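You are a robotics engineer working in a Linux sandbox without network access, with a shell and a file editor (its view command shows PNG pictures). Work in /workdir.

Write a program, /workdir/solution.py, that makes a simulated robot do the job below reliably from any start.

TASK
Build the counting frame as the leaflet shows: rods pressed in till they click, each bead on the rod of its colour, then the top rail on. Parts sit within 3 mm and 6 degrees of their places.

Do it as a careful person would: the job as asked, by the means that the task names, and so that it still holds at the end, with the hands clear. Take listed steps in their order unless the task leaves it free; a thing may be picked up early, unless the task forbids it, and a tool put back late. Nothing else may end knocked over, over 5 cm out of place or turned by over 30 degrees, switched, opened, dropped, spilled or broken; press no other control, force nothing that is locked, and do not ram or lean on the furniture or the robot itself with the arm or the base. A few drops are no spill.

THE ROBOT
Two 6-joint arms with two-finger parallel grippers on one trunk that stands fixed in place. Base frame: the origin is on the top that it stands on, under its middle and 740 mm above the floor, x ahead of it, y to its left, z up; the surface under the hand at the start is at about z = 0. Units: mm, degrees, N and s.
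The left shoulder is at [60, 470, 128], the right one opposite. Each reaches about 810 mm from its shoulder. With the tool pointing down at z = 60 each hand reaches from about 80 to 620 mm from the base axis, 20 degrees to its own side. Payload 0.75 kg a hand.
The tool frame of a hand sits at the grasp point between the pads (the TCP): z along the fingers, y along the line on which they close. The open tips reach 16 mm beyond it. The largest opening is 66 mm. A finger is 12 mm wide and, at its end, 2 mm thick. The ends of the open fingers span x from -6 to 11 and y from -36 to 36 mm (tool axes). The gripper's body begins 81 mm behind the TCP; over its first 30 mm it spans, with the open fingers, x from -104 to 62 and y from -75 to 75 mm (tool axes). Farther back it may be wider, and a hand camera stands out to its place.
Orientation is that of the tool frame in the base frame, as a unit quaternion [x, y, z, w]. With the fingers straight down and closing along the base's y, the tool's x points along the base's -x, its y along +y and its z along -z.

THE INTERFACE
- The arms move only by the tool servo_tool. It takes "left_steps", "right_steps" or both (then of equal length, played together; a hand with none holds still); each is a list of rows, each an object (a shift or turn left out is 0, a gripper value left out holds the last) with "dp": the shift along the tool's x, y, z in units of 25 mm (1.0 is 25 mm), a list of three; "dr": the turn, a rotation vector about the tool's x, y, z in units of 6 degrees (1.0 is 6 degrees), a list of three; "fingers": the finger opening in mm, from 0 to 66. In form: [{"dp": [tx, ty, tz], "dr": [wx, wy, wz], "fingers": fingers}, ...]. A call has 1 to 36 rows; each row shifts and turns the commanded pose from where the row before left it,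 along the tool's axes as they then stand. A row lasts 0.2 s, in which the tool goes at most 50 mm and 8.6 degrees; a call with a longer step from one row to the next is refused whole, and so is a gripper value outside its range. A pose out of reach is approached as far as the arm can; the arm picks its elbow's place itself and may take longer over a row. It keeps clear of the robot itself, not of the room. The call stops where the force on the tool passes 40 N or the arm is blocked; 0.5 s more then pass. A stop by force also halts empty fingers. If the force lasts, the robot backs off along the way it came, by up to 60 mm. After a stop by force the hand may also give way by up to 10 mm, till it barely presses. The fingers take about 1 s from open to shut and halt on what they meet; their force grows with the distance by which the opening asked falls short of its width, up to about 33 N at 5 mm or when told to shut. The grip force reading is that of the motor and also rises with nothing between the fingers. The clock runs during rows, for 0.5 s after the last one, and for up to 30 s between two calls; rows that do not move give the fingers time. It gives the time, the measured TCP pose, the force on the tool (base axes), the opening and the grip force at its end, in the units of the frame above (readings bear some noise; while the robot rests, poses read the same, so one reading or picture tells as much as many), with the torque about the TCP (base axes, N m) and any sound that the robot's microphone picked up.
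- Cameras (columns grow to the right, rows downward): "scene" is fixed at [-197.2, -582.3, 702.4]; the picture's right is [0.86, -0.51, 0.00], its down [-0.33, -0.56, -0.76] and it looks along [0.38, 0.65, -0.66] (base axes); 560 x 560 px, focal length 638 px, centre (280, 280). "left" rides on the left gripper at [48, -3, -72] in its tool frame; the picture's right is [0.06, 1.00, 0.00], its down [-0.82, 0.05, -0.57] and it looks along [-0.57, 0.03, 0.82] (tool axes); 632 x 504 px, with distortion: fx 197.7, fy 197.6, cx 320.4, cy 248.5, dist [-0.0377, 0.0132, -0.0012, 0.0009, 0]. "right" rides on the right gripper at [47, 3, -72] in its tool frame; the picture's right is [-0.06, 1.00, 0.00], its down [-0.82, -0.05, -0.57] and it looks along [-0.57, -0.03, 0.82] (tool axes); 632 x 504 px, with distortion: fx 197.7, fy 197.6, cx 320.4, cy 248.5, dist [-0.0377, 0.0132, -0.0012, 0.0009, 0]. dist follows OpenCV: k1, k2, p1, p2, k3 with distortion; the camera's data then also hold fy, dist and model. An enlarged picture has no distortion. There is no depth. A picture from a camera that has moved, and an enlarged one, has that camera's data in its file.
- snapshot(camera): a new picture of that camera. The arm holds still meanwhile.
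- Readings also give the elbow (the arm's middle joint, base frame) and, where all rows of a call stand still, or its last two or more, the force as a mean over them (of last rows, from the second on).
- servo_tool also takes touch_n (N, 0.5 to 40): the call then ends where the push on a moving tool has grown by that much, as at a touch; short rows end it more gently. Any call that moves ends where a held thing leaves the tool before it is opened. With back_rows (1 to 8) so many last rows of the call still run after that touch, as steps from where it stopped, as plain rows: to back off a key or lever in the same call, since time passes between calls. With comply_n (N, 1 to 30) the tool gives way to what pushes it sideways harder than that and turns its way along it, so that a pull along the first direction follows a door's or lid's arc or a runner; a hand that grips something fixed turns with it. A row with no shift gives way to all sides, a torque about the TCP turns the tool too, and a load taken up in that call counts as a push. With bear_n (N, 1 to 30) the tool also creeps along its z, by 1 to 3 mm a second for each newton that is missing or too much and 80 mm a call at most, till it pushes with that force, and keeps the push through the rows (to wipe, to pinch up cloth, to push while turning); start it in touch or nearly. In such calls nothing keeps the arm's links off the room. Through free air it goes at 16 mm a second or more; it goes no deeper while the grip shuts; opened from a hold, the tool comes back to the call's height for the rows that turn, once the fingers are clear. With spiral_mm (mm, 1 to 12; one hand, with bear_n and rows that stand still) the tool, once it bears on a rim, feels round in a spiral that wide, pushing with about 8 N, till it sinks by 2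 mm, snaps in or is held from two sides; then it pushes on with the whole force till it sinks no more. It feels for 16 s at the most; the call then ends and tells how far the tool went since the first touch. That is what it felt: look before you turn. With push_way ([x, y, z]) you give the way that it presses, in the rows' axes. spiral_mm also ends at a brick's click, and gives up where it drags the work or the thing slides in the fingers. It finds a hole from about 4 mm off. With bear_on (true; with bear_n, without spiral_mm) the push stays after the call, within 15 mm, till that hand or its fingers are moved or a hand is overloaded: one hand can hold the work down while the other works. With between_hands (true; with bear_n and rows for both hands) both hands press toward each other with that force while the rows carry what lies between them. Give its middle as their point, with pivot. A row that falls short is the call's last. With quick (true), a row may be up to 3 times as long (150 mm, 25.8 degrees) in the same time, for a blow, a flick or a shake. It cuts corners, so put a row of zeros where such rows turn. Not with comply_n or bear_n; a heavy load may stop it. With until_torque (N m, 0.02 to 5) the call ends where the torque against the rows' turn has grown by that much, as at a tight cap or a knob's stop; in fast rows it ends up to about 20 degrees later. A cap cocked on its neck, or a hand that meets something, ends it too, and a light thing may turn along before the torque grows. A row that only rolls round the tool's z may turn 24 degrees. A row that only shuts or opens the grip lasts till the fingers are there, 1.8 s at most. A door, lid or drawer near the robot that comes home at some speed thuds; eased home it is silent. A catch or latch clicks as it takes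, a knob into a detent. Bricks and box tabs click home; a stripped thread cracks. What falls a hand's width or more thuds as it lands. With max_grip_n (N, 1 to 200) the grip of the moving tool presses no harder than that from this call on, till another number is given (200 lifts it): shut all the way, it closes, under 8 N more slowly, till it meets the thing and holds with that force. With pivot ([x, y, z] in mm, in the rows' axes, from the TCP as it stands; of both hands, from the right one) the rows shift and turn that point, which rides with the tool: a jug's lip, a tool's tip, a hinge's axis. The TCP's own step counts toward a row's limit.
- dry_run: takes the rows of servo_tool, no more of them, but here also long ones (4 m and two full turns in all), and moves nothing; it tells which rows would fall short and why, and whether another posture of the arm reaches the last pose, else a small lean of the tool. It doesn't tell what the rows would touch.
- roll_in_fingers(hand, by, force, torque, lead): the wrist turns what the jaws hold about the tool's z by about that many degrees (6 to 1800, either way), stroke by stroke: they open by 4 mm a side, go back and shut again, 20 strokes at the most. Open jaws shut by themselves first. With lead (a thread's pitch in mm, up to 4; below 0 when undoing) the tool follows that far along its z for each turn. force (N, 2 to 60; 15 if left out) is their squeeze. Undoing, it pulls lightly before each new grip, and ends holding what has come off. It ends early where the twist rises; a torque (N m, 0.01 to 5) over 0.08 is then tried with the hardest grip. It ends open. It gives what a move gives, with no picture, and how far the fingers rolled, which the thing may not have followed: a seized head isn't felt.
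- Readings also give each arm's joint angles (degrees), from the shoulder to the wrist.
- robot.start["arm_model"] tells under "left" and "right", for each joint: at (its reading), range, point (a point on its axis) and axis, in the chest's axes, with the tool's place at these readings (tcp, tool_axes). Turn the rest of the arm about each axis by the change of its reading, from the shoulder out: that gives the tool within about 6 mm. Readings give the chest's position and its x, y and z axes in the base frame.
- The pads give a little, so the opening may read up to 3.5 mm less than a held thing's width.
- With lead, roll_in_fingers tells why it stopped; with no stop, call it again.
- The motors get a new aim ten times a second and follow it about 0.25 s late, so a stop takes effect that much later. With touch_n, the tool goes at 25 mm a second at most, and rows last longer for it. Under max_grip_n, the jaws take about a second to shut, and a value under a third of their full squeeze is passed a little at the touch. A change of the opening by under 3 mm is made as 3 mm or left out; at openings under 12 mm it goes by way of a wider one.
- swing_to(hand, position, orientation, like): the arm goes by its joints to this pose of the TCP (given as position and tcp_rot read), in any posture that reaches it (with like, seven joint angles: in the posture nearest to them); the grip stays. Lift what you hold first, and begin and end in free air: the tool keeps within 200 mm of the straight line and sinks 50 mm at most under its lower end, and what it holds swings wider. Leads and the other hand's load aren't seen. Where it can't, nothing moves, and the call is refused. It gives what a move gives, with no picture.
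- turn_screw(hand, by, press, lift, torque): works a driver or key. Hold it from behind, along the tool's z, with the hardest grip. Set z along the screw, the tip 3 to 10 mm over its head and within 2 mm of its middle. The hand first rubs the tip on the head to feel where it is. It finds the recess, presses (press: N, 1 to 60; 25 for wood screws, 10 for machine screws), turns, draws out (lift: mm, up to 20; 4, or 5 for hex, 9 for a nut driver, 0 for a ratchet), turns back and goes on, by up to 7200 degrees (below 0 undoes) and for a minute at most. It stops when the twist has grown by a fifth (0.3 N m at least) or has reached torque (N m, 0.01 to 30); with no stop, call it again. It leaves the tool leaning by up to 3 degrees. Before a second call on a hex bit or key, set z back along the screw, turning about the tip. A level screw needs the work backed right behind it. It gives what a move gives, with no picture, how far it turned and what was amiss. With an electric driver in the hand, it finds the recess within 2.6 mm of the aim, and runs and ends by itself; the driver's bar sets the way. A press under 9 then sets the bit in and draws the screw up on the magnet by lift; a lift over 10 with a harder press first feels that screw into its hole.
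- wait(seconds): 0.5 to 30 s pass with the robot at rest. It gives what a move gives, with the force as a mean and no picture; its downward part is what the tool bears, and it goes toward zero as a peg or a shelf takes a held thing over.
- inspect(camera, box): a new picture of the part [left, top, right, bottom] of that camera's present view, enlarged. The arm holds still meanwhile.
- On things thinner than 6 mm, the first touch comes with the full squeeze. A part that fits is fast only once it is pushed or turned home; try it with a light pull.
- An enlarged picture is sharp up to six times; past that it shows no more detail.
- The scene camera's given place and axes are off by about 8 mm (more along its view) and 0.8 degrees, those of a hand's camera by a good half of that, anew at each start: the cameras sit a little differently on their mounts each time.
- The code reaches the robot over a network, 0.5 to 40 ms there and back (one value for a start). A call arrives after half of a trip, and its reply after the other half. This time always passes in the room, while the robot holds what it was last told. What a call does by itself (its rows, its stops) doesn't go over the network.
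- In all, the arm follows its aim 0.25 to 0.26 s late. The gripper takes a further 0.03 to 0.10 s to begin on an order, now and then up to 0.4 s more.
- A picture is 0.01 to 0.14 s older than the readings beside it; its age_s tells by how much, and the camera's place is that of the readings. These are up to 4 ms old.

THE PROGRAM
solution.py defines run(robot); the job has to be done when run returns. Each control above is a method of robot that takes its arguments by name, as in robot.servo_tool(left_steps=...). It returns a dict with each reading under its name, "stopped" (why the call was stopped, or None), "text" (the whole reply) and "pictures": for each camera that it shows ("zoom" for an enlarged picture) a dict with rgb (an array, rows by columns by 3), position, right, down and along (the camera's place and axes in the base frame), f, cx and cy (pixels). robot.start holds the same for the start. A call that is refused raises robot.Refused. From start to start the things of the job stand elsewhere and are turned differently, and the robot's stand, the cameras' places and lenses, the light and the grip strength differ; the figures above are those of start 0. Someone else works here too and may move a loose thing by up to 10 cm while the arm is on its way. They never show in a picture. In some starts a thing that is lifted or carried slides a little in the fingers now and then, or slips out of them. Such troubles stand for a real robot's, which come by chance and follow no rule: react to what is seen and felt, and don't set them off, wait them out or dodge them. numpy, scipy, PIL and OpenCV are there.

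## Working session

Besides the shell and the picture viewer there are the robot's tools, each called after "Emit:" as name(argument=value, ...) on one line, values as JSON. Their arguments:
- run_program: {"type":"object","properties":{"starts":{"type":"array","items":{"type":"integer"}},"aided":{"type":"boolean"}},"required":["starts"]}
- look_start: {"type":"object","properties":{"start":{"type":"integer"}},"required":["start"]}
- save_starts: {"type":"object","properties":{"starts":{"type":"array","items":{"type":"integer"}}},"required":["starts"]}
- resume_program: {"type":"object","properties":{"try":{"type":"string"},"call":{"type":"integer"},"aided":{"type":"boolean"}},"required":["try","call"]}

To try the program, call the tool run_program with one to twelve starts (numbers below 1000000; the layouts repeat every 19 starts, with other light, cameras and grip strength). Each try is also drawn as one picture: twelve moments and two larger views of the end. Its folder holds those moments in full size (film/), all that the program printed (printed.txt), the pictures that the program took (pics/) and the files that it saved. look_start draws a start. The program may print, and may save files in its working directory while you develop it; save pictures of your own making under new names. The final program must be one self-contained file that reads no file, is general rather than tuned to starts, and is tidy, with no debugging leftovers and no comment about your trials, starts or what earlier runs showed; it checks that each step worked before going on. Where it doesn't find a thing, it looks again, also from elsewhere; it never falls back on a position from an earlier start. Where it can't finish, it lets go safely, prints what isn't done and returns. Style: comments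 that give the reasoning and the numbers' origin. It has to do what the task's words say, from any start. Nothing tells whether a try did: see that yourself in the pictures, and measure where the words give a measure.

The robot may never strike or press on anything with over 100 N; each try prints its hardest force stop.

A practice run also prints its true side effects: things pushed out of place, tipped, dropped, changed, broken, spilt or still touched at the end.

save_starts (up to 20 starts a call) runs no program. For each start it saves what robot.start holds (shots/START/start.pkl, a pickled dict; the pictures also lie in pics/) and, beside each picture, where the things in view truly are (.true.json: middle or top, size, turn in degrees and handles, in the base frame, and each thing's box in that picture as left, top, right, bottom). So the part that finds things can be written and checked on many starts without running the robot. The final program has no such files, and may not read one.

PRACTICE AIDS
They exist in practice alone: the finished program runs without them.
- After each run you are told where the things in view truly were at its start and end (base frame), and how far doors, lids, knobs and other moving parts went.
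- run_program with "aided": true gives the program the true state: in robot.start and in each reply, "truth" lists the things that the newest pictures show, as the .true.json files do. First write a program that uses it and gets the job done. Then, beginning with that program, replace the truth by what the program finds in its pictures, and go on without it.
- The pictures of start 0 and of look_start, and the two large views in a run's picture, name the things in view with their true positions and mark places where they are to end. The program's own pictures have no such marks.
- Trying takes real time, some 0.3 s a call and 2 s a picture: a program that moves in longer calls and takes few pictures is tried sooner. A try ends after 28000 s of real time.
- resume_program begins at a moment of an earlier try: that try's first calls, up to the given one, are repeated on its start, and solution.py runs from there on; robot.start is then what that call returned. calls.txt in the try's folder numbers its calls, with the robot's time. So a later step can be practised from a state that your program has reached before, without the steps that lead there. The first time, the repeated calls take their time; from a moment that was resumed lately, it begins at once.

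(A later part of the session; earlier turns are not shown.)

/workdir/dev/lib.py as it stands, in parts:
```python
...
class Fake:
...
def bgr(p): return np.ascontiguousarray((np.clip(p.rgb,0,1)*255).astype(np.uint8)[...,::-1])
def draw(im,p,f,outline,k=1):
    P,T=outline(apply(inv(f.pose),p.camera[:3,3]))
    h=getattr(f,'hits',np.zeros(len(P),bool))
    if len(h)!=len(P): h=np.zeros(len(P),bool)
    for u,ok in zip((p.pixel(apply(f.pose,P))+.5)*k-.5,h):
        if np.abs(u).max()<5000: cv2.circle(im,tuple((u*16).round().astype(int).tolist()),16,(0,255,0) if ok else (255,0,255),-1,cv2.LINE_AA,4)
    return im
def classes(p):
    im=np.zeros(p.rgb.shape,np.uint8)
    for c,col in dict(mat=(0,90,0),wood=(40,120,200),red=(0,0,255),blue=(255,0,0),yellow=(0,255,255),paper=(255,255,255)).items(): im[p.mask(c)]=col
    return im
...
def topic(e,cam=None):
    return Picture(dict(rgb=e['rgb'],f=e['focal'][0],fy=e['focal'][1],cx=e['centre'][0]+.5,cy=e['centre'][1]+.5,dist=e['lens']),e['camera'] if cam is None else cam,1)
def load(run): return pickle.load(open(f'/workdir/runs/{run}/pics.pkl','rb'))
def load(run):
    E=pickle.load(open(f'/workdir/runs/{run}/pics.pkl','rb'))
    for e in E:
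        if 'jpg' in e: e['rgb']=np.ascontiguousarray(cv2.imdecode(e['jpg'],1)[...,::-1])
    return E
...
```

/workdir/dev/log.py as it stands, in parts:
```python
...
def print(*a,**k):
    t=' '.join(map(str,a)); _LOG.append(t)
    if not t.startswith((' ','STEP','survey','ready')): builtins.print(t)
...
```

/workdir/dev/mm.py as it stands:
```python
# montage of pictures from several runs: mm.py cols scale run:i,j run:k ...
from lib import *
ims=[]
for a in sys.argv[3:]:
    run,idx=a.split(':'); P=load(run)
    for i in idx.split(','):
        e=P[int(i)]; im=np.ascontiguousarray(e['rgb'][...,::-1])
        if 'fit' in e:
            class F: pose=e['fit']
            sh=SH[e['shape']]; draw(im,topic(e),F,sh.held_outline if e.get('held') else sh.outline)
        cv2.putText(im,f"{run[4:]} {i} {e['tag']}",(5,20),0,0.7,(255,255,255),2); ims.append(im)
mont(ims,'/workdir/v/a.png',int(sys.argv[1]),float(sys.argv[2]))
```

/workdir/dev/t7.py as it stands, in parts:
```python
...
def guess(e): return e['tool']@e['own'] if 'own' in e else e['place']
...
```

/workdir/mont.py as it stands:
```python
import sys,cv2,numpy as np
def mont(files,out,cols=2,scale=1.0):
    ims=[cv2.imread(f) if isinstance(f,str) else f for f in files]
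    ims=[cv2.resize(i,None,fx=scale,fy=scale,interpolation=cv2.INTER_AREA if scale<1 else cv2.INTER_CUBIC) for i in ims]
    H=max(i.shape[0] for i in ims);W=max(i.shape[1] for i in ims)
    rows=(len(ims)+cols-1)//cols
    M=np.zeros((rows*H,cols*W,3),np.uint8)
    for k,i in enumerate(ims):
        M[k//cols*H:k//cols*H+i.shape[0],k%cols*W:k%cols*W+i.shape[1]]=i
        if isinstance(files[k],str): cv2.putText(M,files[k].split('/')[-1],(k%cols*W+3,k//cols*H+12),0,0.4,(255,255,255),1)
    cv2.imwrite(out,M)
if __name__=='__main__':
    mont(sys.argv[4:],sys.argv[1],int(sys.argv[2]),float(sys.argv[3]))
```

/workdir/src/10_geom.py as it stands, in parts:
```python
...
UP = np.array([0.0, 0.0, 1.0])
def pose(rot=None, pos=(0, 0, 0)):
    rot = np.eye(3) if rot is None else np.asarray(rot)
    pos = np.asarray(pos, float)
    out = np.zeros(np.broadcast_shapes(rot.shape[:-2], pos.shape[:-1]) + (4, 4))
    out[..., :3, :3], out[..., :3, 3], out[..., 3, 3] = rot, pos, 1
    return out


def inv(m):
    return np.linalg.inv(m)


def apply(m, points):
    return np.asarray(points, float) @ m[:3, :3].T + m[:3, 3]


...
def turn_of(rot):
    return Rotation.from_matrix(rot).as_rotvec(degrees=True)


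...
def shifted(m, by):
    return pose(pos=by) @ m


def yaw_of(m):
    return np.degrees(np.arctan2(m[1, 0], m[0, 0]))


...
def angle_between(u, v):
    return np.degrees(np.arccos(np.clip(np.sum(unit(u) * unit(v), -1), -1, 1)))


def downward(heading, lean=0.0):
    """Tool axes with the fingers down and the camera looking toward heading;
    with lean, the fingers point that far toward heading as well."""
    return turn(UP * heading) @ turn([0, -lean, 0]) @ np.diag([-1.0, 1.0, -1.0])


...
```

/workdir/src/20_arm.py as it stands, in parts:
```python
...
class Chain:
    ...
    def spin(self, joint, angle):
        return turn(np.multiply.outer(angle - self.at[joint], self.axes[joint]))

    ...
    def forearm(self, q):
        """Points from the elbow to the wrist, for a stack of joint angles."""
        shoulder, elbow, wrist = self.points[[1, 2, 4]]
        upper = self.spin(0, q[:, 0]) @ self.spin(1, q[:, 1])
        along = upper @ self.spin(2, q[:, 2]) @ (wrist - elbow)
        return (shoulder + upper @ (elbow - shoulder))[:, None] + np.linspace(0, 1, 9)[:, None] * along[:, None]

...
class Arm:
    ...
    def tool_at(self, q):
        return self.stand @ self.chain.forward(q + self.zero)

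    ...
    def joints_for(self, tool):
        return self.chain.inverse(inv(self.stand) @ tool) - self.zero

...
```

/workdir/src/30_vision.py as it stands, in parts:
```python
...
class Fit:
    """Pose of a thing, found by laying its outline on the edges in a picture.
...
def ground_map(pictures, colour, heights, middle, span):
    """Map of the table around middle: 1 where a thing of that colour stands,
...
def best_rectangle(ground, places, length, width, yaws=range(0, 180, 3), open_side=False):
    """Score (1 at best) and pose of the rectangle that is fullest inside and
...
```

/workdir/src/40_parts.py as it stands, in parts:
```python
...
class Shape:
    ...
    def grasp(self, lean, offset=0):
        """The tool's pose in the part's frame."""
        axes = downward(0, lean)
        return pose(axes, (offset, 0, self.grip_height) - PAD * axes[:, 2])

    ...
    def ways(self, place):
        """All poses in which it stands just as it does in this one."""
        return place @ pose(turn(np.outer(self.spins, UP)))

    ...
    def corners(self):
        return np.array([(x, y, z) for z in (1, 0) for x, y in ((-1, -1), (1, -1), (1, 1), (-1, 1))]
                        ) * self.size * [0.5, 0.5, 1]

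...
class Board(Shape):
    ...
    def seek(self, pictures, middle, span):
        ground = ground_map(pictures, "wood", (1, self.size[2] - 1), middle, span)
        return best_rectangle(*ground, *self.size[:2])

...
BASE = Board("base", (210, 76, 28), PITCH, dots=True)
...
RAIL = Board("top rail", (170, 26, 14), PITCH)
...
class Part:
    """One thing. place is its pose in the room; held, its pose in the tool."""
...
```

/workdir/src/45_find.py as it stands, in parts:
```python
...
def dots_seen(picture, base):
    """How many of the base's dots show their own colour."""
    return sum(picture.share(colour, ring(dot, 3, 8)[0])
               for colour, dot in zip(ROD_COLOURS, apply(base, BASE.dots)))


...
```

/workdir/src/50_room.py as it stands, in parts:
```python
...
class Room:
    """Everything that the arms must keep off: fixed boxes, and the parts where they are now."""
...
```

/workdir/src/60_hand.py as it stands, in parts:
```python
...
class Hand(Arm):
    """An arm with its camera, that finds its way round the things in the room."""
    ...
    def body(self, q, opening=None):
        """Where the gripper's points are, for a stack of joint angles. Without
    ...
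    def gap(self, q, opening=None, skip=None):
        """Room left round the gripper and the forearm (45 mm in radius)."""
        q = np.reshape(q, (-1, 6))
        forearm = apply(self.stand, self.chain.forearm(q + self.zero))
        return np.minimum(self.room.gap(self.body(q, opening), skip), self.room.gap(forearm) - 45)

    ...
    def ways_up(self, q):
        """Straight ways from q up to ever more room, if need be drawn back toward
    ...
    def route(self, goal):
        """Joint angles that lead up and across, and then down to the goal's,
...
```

View /workdir/v/a.png

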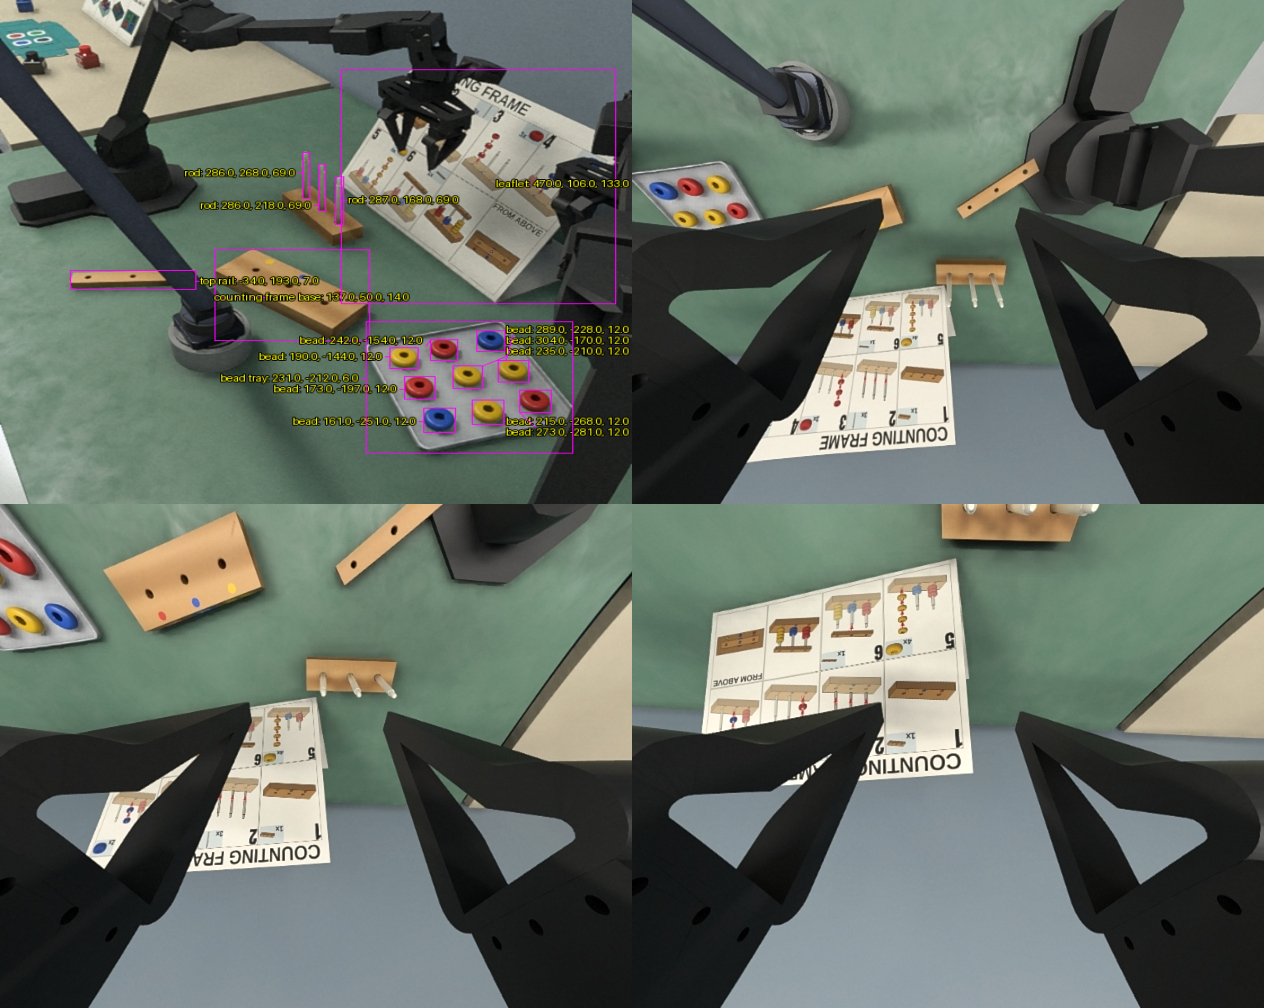

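```bash
cd /workdir && export PYTHONPATH=dev:$PYTHONPATH && cat > dev/t31.py <<'E'
from lib import *
from t11 import layout,tp
for run,L,kk,i in(('023_start49',11,None,118),('023_start61',4,None,97),('022_start23',4,0,100)):
    M=pickle.load(open(f'runs/{run}/moves.pkl','rb')); S=pickle.load(open(f'shots/{L}/start.pkl','rb')); room=Room(); h=Hand(Fake(S),'left',room)
    h.allows=lambda p:True
    ks=[k for k,m in enumerate(M) if m['ctx'][-2:]==['fetch','shift'] and m['side']=='left' and m['q'][2]>135 and abs(h.tool_at(m['q'])[1,3]-310)<30 and h.tool_at(m['q'])[0,3]<200]
    k=ks[0]; e=load(run)[i]
    h.q=M[k]['q']; h.width=25
    held=inv(h.tool_at(M[k-1]['q']))@e['fit']; held[:3,3]=RAIL.grasp(angle_between(held[:3,2],-UP)*np.sign(held[2,0])*1)[:3,3]*0+held[:3,3]
    h.part=Part(RAIL,e['fit']); h.part.held=held
    goal=M[k+1]['path'][-1] if M[k+1]['ok'] else M[k+1]['path'][-1]
    a,d=h.route(goal); print(run,M[k+1]['ok'],M[k+1]['q'].round(0))
    for q in np.vstack([h.q,a])[:10]:
        T=h.tool_at(q); P=apply(T@held,RAIL.cloud); r=np.linalg.norm(P[:,:2]-h.chain.shoulder[:2],axis=1)
        sh,el=h.chain.points[1:3]; E=sh+h.chain.spin(0,q[0])@h.chain.spin(1,q[1])@(el-sh)
        t=np.clip((P-sh)@(E-sh)/((E-sh)@(E-sh)),0,1); dist=np.linalg.norm(P-sh-t[:,None]*(E-sh),axis=1).min()
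        print('  ',q.round(0),T[:3,3].round(0),'end r %.0f z %.0f upper %.0f'%(r.min(),P[r.argmin(),2],dist))
E
python dev/t31.py; grep -n "" runs/022_start23/log.txt | sed -n '/STEP top rail/,$p' | cut -c1-200
```

```text
023_start49 True [ 60.  -0. 102.   9.  83.  75.]
   [ 73. -16. 143.   2.  66.  11.] [103. 307.  57.] end r 86 z 37 upper 116
   [ 73. -20. 140.   2.  73.  11.] [103. 307.  87.] end r 86 z 67 upper 99
   [ 73. -23. 136.   2.  80.  11.] [103. 307. 117.] end r 86 z 97 upper 89
   [ 73. -25. 131.   2.  87.  11.] [103. 307. 146.] end r 86 z 126 upper 87
   [ 73. -27. 127.   2.  93.  11.] [103. 307. 176.] end r 86 z 156 upper 91
   [ 72. -24. 124.   2.  92.  17.] [108. 293. 179.] end r 104 z 158 upper 108
   [ 71. -22. 122.   3.  91.  23.] [115. 279. 180.] end r 122 z 159 upper 126
   [ 70. -19. 120.   4.  91.  29.] [122. 265. 182.] end r 142 z 159 upper 145
   [ 68. -17. 117.   5.  90.  35.] [130. 251. 183.] end r 163 z 159 upper 165
   [ 67. -15. 115.   5.  89.  40.] [138. 237. 183.] end r 184 z 159 upper 186
023_start61 True [ 67.  39.  44.  -1. 116.  -4.]
   [ 65. -12. 140.   5.  70.   9.] [117. 310.  59.] end r 75 z 37 upper 108
   [ 65. -15. 138.   5.  76.  10.] [117. 310.  85.] end r 75 z 63 upper 91
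   [ 65. -18. 134.   5.  82.  11.] [117. 310. 111.] end r 75 z 89 upper 79
   [ 65. -21. 131.   5.  88.  11.] [117. 310. 137.] end r 75 z 115 upper 75
   [ 65. -22. 127.   5.  94.  12.] [117. 310. 164.] end r 75 z 142 upper 76
   [ 65. -23. 123.   5.  99.  12.] [117. 310. 190.] end r 75 z 168 upper 81
   [ 65. -24. 118.   5. 104.  13.] [117. 310. 216.] end r 75 z 194 upper 87
   [ 65. -18. 111.   5. 105.  11.] [132. 280. 228.] end r 106 z 206 upper 114
   [ 65. -11. 103.   4. 107.   9.] [148. 250. 236.] end r 139 z 214 upper 140
   [ 65.  -5.  96.   3. 108.   7.] [163. 220. 241.] end r 173 z 218 upper 161
022_start23 False [ 65. -21. 129.   5.  90.  13.]
   [ 65. -12. 140.   5.  70.  11.] [117. 310.  58.] end r 74 z 38 upper 107
   [ 65. -15. 137.   5.  76.  11.] [117. 310.  85.] end r 75 z 64 upper 90
   [ 65. -18. 134.   5.  83.  12.] [117. 310. 111.] end r 75 z 90 upper 79
   [ 65. -20. 131.   5.  88.  12.] [117. 310. 137.] end r 75 z 116 upper 75
   [ 65. -22. 127.   5.  94.  13.] [117. 310. 163.] end r 75 z 143 upper 76
   [ 65. -23. 123.   5.  99.  13.] [117. 310. 190.] end r 75 z 169 upper 81
   [ 65. -24. 118.   5. 104.  14.] [117. 310. 216.] end r 75 z 195 upper 87
   [ 65. -18. 110.   4. 106.  12.] [132. 280. 228.] end r 106 z 207 upper 114
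   [ 65. -11. 103.   4. 107.  10.] [148. 250. 236.] end r 140 z 215 upper 140
   [ 65.  -5.  95.   3. 108.   8.] [163. 220. 241.] end r 173 z 219 upper 161
120:STEP top rail t 545.0
121:  pick top rail left lean 20 at [114.25 320.65   0.  ] [ 65.  -6. 144.   5.  60.   9.]
122:   [100] locate top rail: sup 1.00 d [-0.55 -0.39 -0.22] [-0.04  0.03 -0.01]
123:   trim True [-0.01  0.47 -0.02] [0.67 0.4  0.03]
124:   !! send ['do', 'mount', 'thread', 'aim', 'travel', 'follow'] False stopped in row 4 (left hand): the held thing left the tool; the commanded pose is now the measured one [] t 565.5 [116.06 315.
125:Looking again: the top rail slipped out of the fingers.
126:survey: [('base', [186.0, 26.0, 0.0]), ('rod block', [306.0, 288.0, 0.0]), ('top rail', [115.0, 293.0, 0.0])]
127:STEP top rail t 587.0
128:  pick top rail left lean 0 at [115.26 293.09   0.  ] [ 73. -16. 151.   1.  43.   5.]
129:   [108] locate top rail: sup 0.93 d [ 0.38 -0.8  -0.41] [-0.01  0.06 -0.  ]
130:   trim True [0.63 0.24 0.03] [ 0.27  0.16 -0.49]
131:   [109] locate base: sup 0.29 d [0.63 1.07 0.  ] [ 0.06 -0.1   0.01]
132:   [110] grip: sup 0.83 d [-0.76 -0.11  0.41] [-0.09 -0.5   0.39] tip [-0.7  -0.13  0.41] w 25.3 g 23.8
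133:   trim True [0.45 0.01 0.2 ] [ 0.31 -0.05 -0.02]
134:   lower -2.6 click False F [-1.   3.5  1.6] lat/z/Fz/est: 0.7/19/4/2 0.6/15/4/1 0.8/11/-2/-0 0.4/10/3/1 0.6/6/-1/-1 0.5/6/4/2 0.5/2/2/1 tilt [ 0.15 -0.03 -0.04]
135:   lower 5.2 click False F [-0.7  1.2 17.8] lat/z/Fz/est: 0.8/1/1/1 0.4/0/4/3 0.3/0/6/6 0.3/0/14/9 0.4/0/16/12 0.4/0/18/15 tilt [ 0.4   0.06 -0.08]
136:   [111] locate base: sup 0.78 d [ 0.07 -0.36  0.1 ] [0.04 0.   0.  ]
137:   [112] locate top rail: sup 0.89 d [0.3  0.13 0.46] [ 0.01 -0.08 -0.02]
138:The counting frame is built.
```

```bash
cd /workdir && export PYTHONPATH=dev:$PYTHONPATH && for r in 35 49 51; do echo == $r; grep -B5 -A3 "Looking again: the [a-z]* hand finds\|Looking again: the base" runs/023_start$r/log.txt | cut -c1-210 | head -34; done; head -5 runs/023_start50/log.txt | cut -c1-250
```

```text
== 35
   trim True [-0.1  -0.19 -0.59] [ 0.46  0.31 -0.04]
   lower -0.2 click False F [-1.8  5.8 -2.1] lat/z/Fz/est: 0.2/22/-1/-2 0.7/22/3/-0 0.6/20/-1/-0 0.8/19/0/-2 0.7/18/2/0 0.4/17/1/3 0.2/14/4/-0 0.3/13/2/0 0.2/11/-1/-2 0.1/10/1/1 0.2/8/1/-1 0.2/7/0/-2 0.2/6/2/1 
   [81] locate base: sup 0.92 d [0.36 0.3  0.36] [ 0.03 -0.01  0.03]
STEP yellow bead at the yellow dot t 586.5
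  pick yellow bead left lean 20 at [  52.7  -176.72    3.7 ] [ 87.  58.  37.  12.  71. -36.]
Looking again: the left hand finds no free way.
survey: [('base', [212.0, 243.0, 0.0]), ('rod block', [330.0, 244.0, 0.0]), ('top rail', [333.0, -45.0, 0.0]), ('yellow bead', [130.0, -279.0, 2.0]), ('yellow bead', [119.0, -218.0, 2.0]), ('yellow bead', [176.
STEP yellow bead at the yellow dot t 610.0
  pick yellow bead left lean 30 at [ 119.48 -218.04    1.81] [87. 60. 37. -7. 56. 14.]
--
   trim True [ 0.11 -0.45 -0.2 ] [0.5  0.62 0.71]
   lower 0.7 click False F [-0.5  0.1  3.5] lat/z/Fz/est: 0.7/23/1/-1 0.5/22/1/2 0.4/20/2/1 0.6/18/-1/-0 1.0/17/3/2 0.5/14/-0/-1 0.7/12/-1/-4 1.0/11/1/-1 0.8/10/-1/-0 0.7/7/-0/-2 1.1/6/1/0 0.9/6/4/4 0.8/6/7/6 1
   [92] locate base: sup 0.96 d [-1.2  -0.64  0.05] [-0.13  0.12 -0.39]
STEP yellow bead at the yellow dot t 668.5
  pick yellow bead left lean 30 at [  50.09 -180.41    3.72] [ 88.  48.  59.  12.  46. -24.]
Looking again: the left hand finds no free way.
survey: [('base', [212.0, 244.0, 0.0]), ('rod block', [330.0, 243.0, 0.0]), ('top rail', [333.0, -45.0, 0.0]), ('yellow bead', [130.0, -279.0, 2.0]), ('yellow bead', [176.0, -209.0, 2.0]), ('yellow bead', [50.0
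STEP yellow bead at the yellow dot t 693.9
  pick yellow bead left lean 30 at [  49.88 -180.91    4.12] [ 86.  51.  53.  21.  54. -44.]
   [101] locate yellow bead: sup 0.93 d [-2.08 -0.54  0.2 ] [ 0.13 -0.71 -0.  ]
   trim True [0.61 0.46 0.56] [ 0.19 -0.2  -0.01]
Looking again: the left hand finds no free way.
survey: [('base', [212.0, 244.0, 0.0]), ('yellow bead', [51.0, -179.0, 4.0]), ('rod block', [329.0, 243.0, 0.0]), ('top rail', [333.0, -46.0, 0.0]), ('yellow bead', [130.0, -279.0, 2.0]), ('yellow bead', [177.0
STEP yellow bead at the yellow dot t 745.4
   [107] locate base: sup 0.72 d [ 0.51 -0.27  0.17] [-0.16  0.21  0.06]
== 49
   lower 5.5 click True F [ 1.8 -2.3 19.2] lat/z/Fz/est: 1.0/3/-2/-1 0.8/2/0/1 0.7/2/6/4 0.9/2/8/7 1.2/2/13/10 0.7/1/19/12 tilt [0.49 0.13 0.05]
   [39] locate base: sup 0.87 d [ 0.21  0.11 -0.04] [ 0.13 -0.01  0.01]
   [40] locate rod: sup 0.98 d [0.09 0.43 0.25] [0.31 0.03 0.  ]
STEP red bead at the red dot t 226.7
  pick red bead left lean 10 at [  83.09 -140.75    3.97] [88. 54. 44.  0. 74. -2.]
Looking again: the left hand finds no free way.
survey: [('base', [224.0, 95.0, 0.0]), ('rod block', [260.0, 303.0, 0.0]), ('top rail', [107.0, 301.0, 0.0]), ('red bead', [66.0, -221.0, 4.0]), ('red bead', [196.0, -208.0, 4.0]), ('red bead', [83.0, -141.0, 4
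STEP red bead at the red dot t 250.2
  pick red bead right lean 10 at [  83.39 -140.8     4.07] [ 82.   6. 127.   8.  45. -60.]
   [48] locate red bead: sup 0.96 d [-0.99  0.68  0.44] [ 0.1  -0.27  0.  ]
   trim True [ 0.39 -0.38  0.64] [-0.05 -0.2  -0.34]
Looking again: the right hand finds no free way.
survey: [('base', [224.0, 95.0, 0.0]), ('red bead', [84.0, -142.0, 5.0]), ('rod block', [260.0, 303.0, 0.0]), ('top rail', [107.0, 301.0, 0.0]), ('red bead', [66.0, -220.0, 4.0]), ('red bead', [195.0, -209.0, 4
STEP red bead at the red dot t 301.2
   [55] locate base: sup 0.76 d [ 0.09 -1.06 -0.31] [-0.07  0.07  0.17]
--
   trim True [-0.16  0.01 -1.06] [ 0.52  0.2  -0.38]
   lower 0.3 click False F [-4.2  3.7 -0.8] lat/z/Fz/est: 0.4/22/-1/-0 0.4/20/3/1 0.6/17/0/-1 0.6/16/2/1 0.8/13/0/-0 0.1/12/3/1 0.2/10/2/1 0.2/7/1/0 0.2/7/5/3 0.5/1/0/-2 0.7/0/-1/0 tilt [ 0.57  0.03 -0.43]
   [93] locate base: sup 0.83 d [ 0.16 -0.36  0.13] [ 0.04  0.03 -0.34]
STEP yellow bead at the yellow dot t 562.9
  pick yellow bead left lean 20 at [  38.62 -172.09    4.08] [ 89.  56.  41.  11.  68. -34.]
Looking again: the left hand finds no free way.
survey: [('base', [225.0, 97.0, 0.0]), ('rod block', [260.0, 303.0, 0.0]), ('top rail', [107.0, 301.0, 0.0]), ('yellow bead', [146.0, -241.0, 4.0]), ('yellow bead', [40.0, -172.0, 2.0])]
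STEP yellow bead at the yellow dot t 586.4
  pick yellow bead left lean 30 at [  40.2  -171.7     2.02] [ 85.  54.  49.  26.  61. -59.]
--
   [127] locate base: sup 0.37 d [-0.04  0.35  0.16] [ 0.03 -0.04  0.03]
   [128] grip: sup 0.17 d [-0.12 -0.14 -4.31] [-0.3  -0.02 -1.48] tip [-0.12 -0.17 -4.31] w 25.2 g 28.5
   trim True [-0.25  0.26  0.1 ] [ 0.08 -0.16 -0.18]
   lower 0.5 click False F [-3.1 -2.2 13.6] lat/z/Fz/est: 0.3/19/4/3 0.8/18/6/5 2.1/17/5/6 2.7/16/10/8 2.8/10/8/3 2.8/10/5/6 3.7/9/8/7 4.6/6/7/6 4.6/6/11/9 5.6/6/14/11 tilt [-1.25  1.07 -0.12]
   lower 9.2 click False F [-5.5 -0.9 15.6] lat/z/Fz/est: 5.5/6/2/3 5.5/5/4/6 5.7/5/9/8 6.2/5/13/10 6.3/4/16/13 tilt [-1.55  2.23  0.62]
Looking again: the base isn't where it was.
survey: [('base', [266.0, 84.0, 0.0]), ('rod block', [260.0, 303.0, 0.0]), ('top rail', [161.0, 174.0, 0.0])]
STEP top rail t 824.6
== 51
   [99] locate base: sup 0.82 d [-0.42 -0.21 -0.29] [0.07 0.07 0.06]
STEP top rail t 580.1
  pick top rail left lean 0 at [227.07 288.6    0.  ] [ 47.  -4. 140.   0.  45.  -3.]
   [102] locate top rail: sup 0.90 d [-0.07 -0.3  -0.36] [-0.   -0.08  0.04]
   trim True [-0.84  0.19  0.04] [ 0.41  0.43 -0.11]
Looking again: the base isn't where it was.
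survey: [('base', [338.0, 50.0, 0.0]), ('top rail', [227.0, 288.0, -0.0])]
STEP top rail t 624.2
   [110] locate base: sup 0.22 d [0.27 0.35 0.  ] [-0.01  0.02  0.14]
Looking again: the right hand's sights of the base don't agree.
ready [[-0.0, 0.4, -0.4, 0.3, -0.9, 1.2], [0.3, 0.1, 0.2, -1.0, 1.2, 1.2]] [227.56 176.93] 54.61537681659652
survey: [('base', [228.0, 177.0, 0.0]), ('rod block', [411.0, 258.0, 0.0]), ('top rail', [456.0, 57.0, 0.0]), ('rod', [415.0, 208.0, 7.0]), ('rod', [411.0, 258.0, 7.0]), ('rod', [407.0, 308.0, 7.0]), ('red bead', [288.0, -192.0, 4.0]), ('red bead', [
STEP rod at the red dot t 186.7
  pick rod left lean 0 at [414.57 208.2    7.  ] [ 36.  19.  89.  -0.  73. -25.]
```

```bash
cd /workdir && export PYTHONPATH=dev:$PYTHONPATH && cat > dev/t32.py <<'E'
from lib import *
from t11 import layout,tp
def which(h,q):
    B=h.room.boxes; out={}
    for n in list(B):
        h.room.boxes={n:B[n]}; q=np.reshape(q,(-1,6))
        out[n+'/body']=h.room.gap(h.body(q)).min(); out[n+'/fore']=h.room.gap(h.chain.forearm(q)).min()-45
    h.room.boxes=B; k=min(out,key=out.get); return k,round(out[k])
S=pickle.load(open(f'shots/11/start.pkl','rb')); room=Room()
for side,q,q2 in(('left',[88,54,44,0,74,-2],[50,0,100,0,80,0]),('right',[82,6,127,8,45,-60],None),('left',[89,56,41,11,68,-34],[50,0,100,0,80,0]),('left',[86,51,53,21,54,-44],[50,0,100,0,80,0])):
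    h=Hand(Fake(S),side,room); h.width=46; q=np.array(q,float); T=shifted(h.tool_at(q),UP*40); q=h.joints_for(T)
    if q2 is None: q2=h.joints_for(pose(downward(60,10),(170,70,170)))
    print(side,T[:3,3],which(h,q))
    for w,c in h.ways_up(q): print('   ',c,h.tool_at(w[-1])[:3,3].round(),which(h,w[-1]),which(h,np.linspace(w[-1],q2,30)))
E
python dev/t32.py; python - <<'E'
from lib import *
P=load('023_start50'); print([(i,e['side'][0],e['tag']) for i,e in enumerate(P[:36])])
import os; os.system('python dev/mm.py 4 0.45 023_start50:9,10,11,12,13,14,15,16')
E
```

```text
left [  81.16 -132.39   56.68] ('mast foot/body', 8)
    560.4654144235465 [  81. -132.   57.] ('mast foot/body', 8) ('mast foot/body', 7)
    336.27924865412785 [  81. -133.  113.] ('mast/fore', 9) ('mast/fore', 9)
right [  84.8  -152.57   56.94] ('mast foot/body', 20)
    561.1329931392767 [  85. -153.   57.] ('mast foot/body', 20) ('mast/body', -16)
    202.22659862785534 [  84. -153.  259.] ('mast/body', 26) ('mast/body', -16)
    272.2265986278553 [  84. -153.  329.] ('mast/body', 26) ('mast/body', -15)
    112.22659862785534 [  84. -153.  169.] ('mast/body', 26) ('mast/body', -16)
    336.679795883566 [  84. -153.  113.] ('mast/body', 26) ('mast/body', -16)
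    152.22659862785534 [  84. -153.  209.] ('mast/body', 26) ('mast/body', -16)
left [  35.81 -162.58   60.34] ('mast/fore', 2)
    545.6181903783265 [  36. -163.   60.] ('mast/fore', 2) ('mast/fore', 2)
left [  46.92 -171.78   63.22] ('mast foot/body', 10)
    530.2266450623715 [  47. -172.   63.] ('mast foot/body', 10) ('mast foot/body', 10)
    106.0453290124743 [  46. -172.  169.] ('mast/body', 18) ('mast/body', 18)
    318.1359870374229 [  46. -172.  116.] ('mast/body', 18) ('mast/body', 18)
[(0, 'l', 'get_ready'), (1, 'l', 'get_ready'), (2, 'l', 'get_ready'), (3, 'l', 'get_ready'), (4, 'l', 'get_ready'), (5, 'l', 'get_ready'), (6, 'l', 'get_ready'), (7, 'l', 'get_ready'), (8, 'l', 'get_ready'), (9, 'r', 'get_ready'), (10, 'r', 'get_ready'), (11, 'r', 'get_ready'), (12, 'r', 'get_ready'), (13, 'r', 'get_ready'), (14, 'r', 'get_ready'), (15, 'r', 'get_ready'), (16, 'r', 'get_ready'), (17, 'l', 'get_ready'), (18, 'l', 'get_ready'), (19, 'l', 'get_ready'), (20, 'l', 'get_ready'), (21, 'l', 'get_ready'), (22, 'l', 'get_ready'), (23, 'l', 'get_ready'), (24, 'l', 'get_ready'), (25, 'l', 'get_ready'), (26, 'r', 'get_ready'), (27, 'r', 'get_ready'), (28, 'r', 'get_ready'), (29, 'r', 'get_ready'), (30, 'r', 'get_ready'), (31, 'r', 'get_ready'), (32, 'r', 'get_ready'), (33, 'r', 'get_ready'), (34, 'l', 'survey'), (35, 'l', 'survey')]
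```

View /workdir/v/a.png

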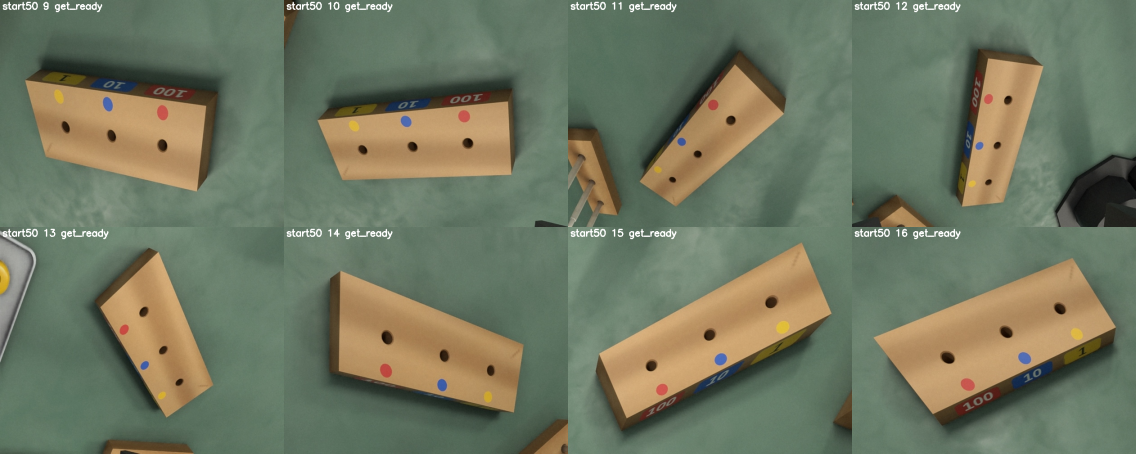

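```bash
cd /workdir && export PYTHONPATH=dev:$PYTHONPATH && cat > dev/t33.py <<'E'
from lib import *
P=load('023_start50'); S=pickle.load(open(f'shots/12/start.pkl','rb'))
ims=[]
for i in range(9,17):
    e=P[i]; p=topic(e); score,guess=BASE.seek([p],(227,177),170)
    fits=[Fit(p,BASE.outline,way,(30,30,20,5,5,8),8) for way in BASE.ways(guess)]
    fit=max(fits,key=lambda fit: fit.support+0.2*dots_seen(p,fit.pose)); f2=Fit(p,BASE.outline,fit.pose,(30,30,30,8,8,8),2)
    print(i,'%.2f'%score,['%.2f'%f.support for f in fits],'%.2f'%f2.support,dots_seen(p,fit.pose),f2.pose[:3,3],turn_of(f2.pose[:3,:3]),e['q'].round())
    ims.append(draw(bgr(p),p,f2,BASE.outline))
mont(ims,'v/a.png',4,0.5)
E
python dev/t33.py
```

```text
9 0.47 ['0.47', '0.47'] 0.47 0.0 [200.26 174.65   1.14] [  -1.74    8.35 -124.77] [ 62.  -5.  83.  25.  67. -91.]
10 0.50 ['0.47', '0.47'] 0.47 0.0 [193.8  174.85  -6.89] [ 7.98  2.07 55.65] [ 62.  20.  41.  12.  95. -73.]
11 0.48 ['0.47', '0.47'] 0.48 0.0 [196.84 169.79  -4.46] [13.4   5.78 55.57] [ 78.   2.  73. -11.  71. -14.]
12 0.53 ['0.52', '0.53'] 0.53 0.0 [205.08 194.18 -20.39] [  -3.45   11.78 -124.43] [ 47.  16.  51.  33.  98. -14.]
13 0.58 ['1.00', '0.75'] 1.00 3.0 [211.62 182.92   8.76] [ 0.94 -0.56 56.21] [ 78.  13.  38.  -9. 115.  56.]
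14 0.80 ['1.00', '0.75'] 1.00 3.0 [227.09 175.62  -2.14] [ 0.05 -0.09 54.17] [68. -2. 79. 12. 63. 83.]
15 0.75 ['1.00', '0.75'] 1.00 3.0 [227.52 179.04   3.94] [ 0.29  0.05 54.57] [ 45.  -4.  76.  34. 104. 112.]
16 0.81 ['1.00', '0.75'] 1.00 3.0 [227.82 175.99  -1.55] [-0.03  0.07 54.64] [ 44.  28.  24.  23.  94. 113.]
```

```bash
cd /workdir && export PYTHONPATH=dev:$PYTHONPATH && cat > dev/t33.py <<'E'
from lib import *
P=load('023_start50')
ims=[]
for i in range(9,13):
    e=P[i]; p=topic(e); score,guess=BASE.seek([p],(227,177),170)
    class F: pose=guess
    f=Fit(p,BASE.outline,guess,(30,30,20,5,5,8),8)
    print(guess[:3,3],yaw_of(guess))
    ims+= [draw(classes(p),p,F,BASE.outline),draw(bgr(p),p,f,BASE.outline)]
mont(ims,'v/a.png',4,0.5)
E
python dev/t33.py
```

```text
[197. 171.   0.] 57.0
[195. 167.   0.] 57.0
[195. 159.   0.] 57.0
[213. 177.   0.] 57.0
```

View /workdir/v/a.png

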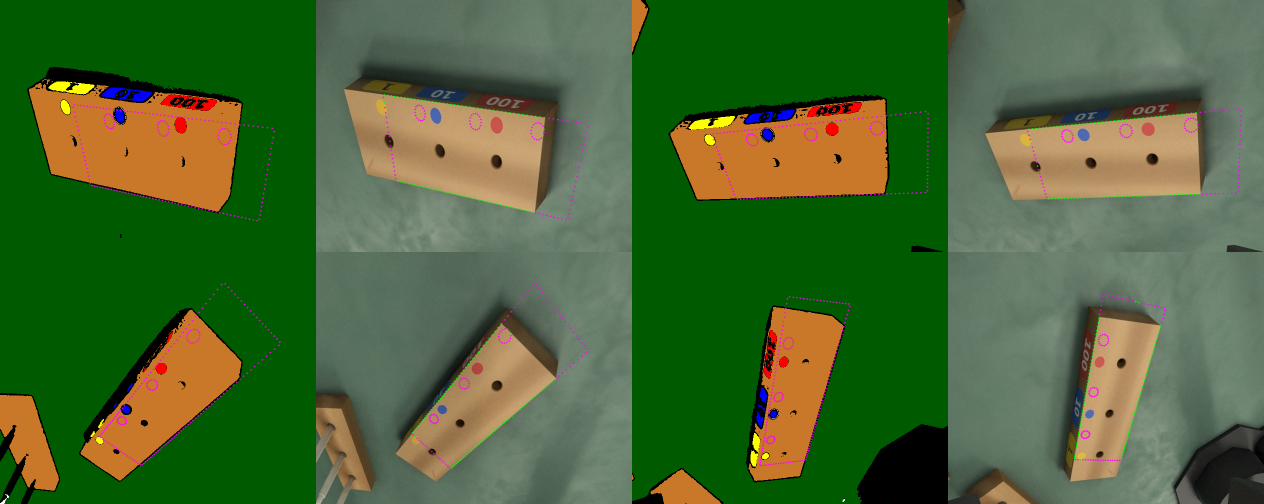

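```bash
cd /workdir && export PYTHONPATH=dev:$PYTHONPATH && cat > dev/t33.py <<'E'
from lib import *
P=load('023_start50')
ims=[]
for i in range(9,13):
    e=P[i]; p=topic(e); g,pl=ground_map([p],'wood',(1,27),(227,177),170)
    s,b=best_rectangle(g,pl,210,76)
    im=cv2.cvtColor(cv2.resize(((g+1)*127).astype(np.uint8),None,fx=3,fy=3,interpolation=cv2.INTER_NEAREST),cv2.COLOR_GRAY2BGR)
    c=((apply(b,BASE.corners[:4])[:,:2]-pl[0,0])/2*3).astype(np.int32); cv2.polylines(im,[c],True,(0,0,255),1); ims.append(im); print(s,p.camera[:3,3])
mont(ims,'v/a.png',4,0.55)
E
python dev/t33.py
```

```text
0.4747545123100281 [ 240.41 -113.71  382.52]
0.4953966438770294 [288.9  -71.52 406.33]
0.4787791967391968 [173.3  -93.42 374.83]
0.5290552377700806 [ 287.77 -135.51  392.41]
```

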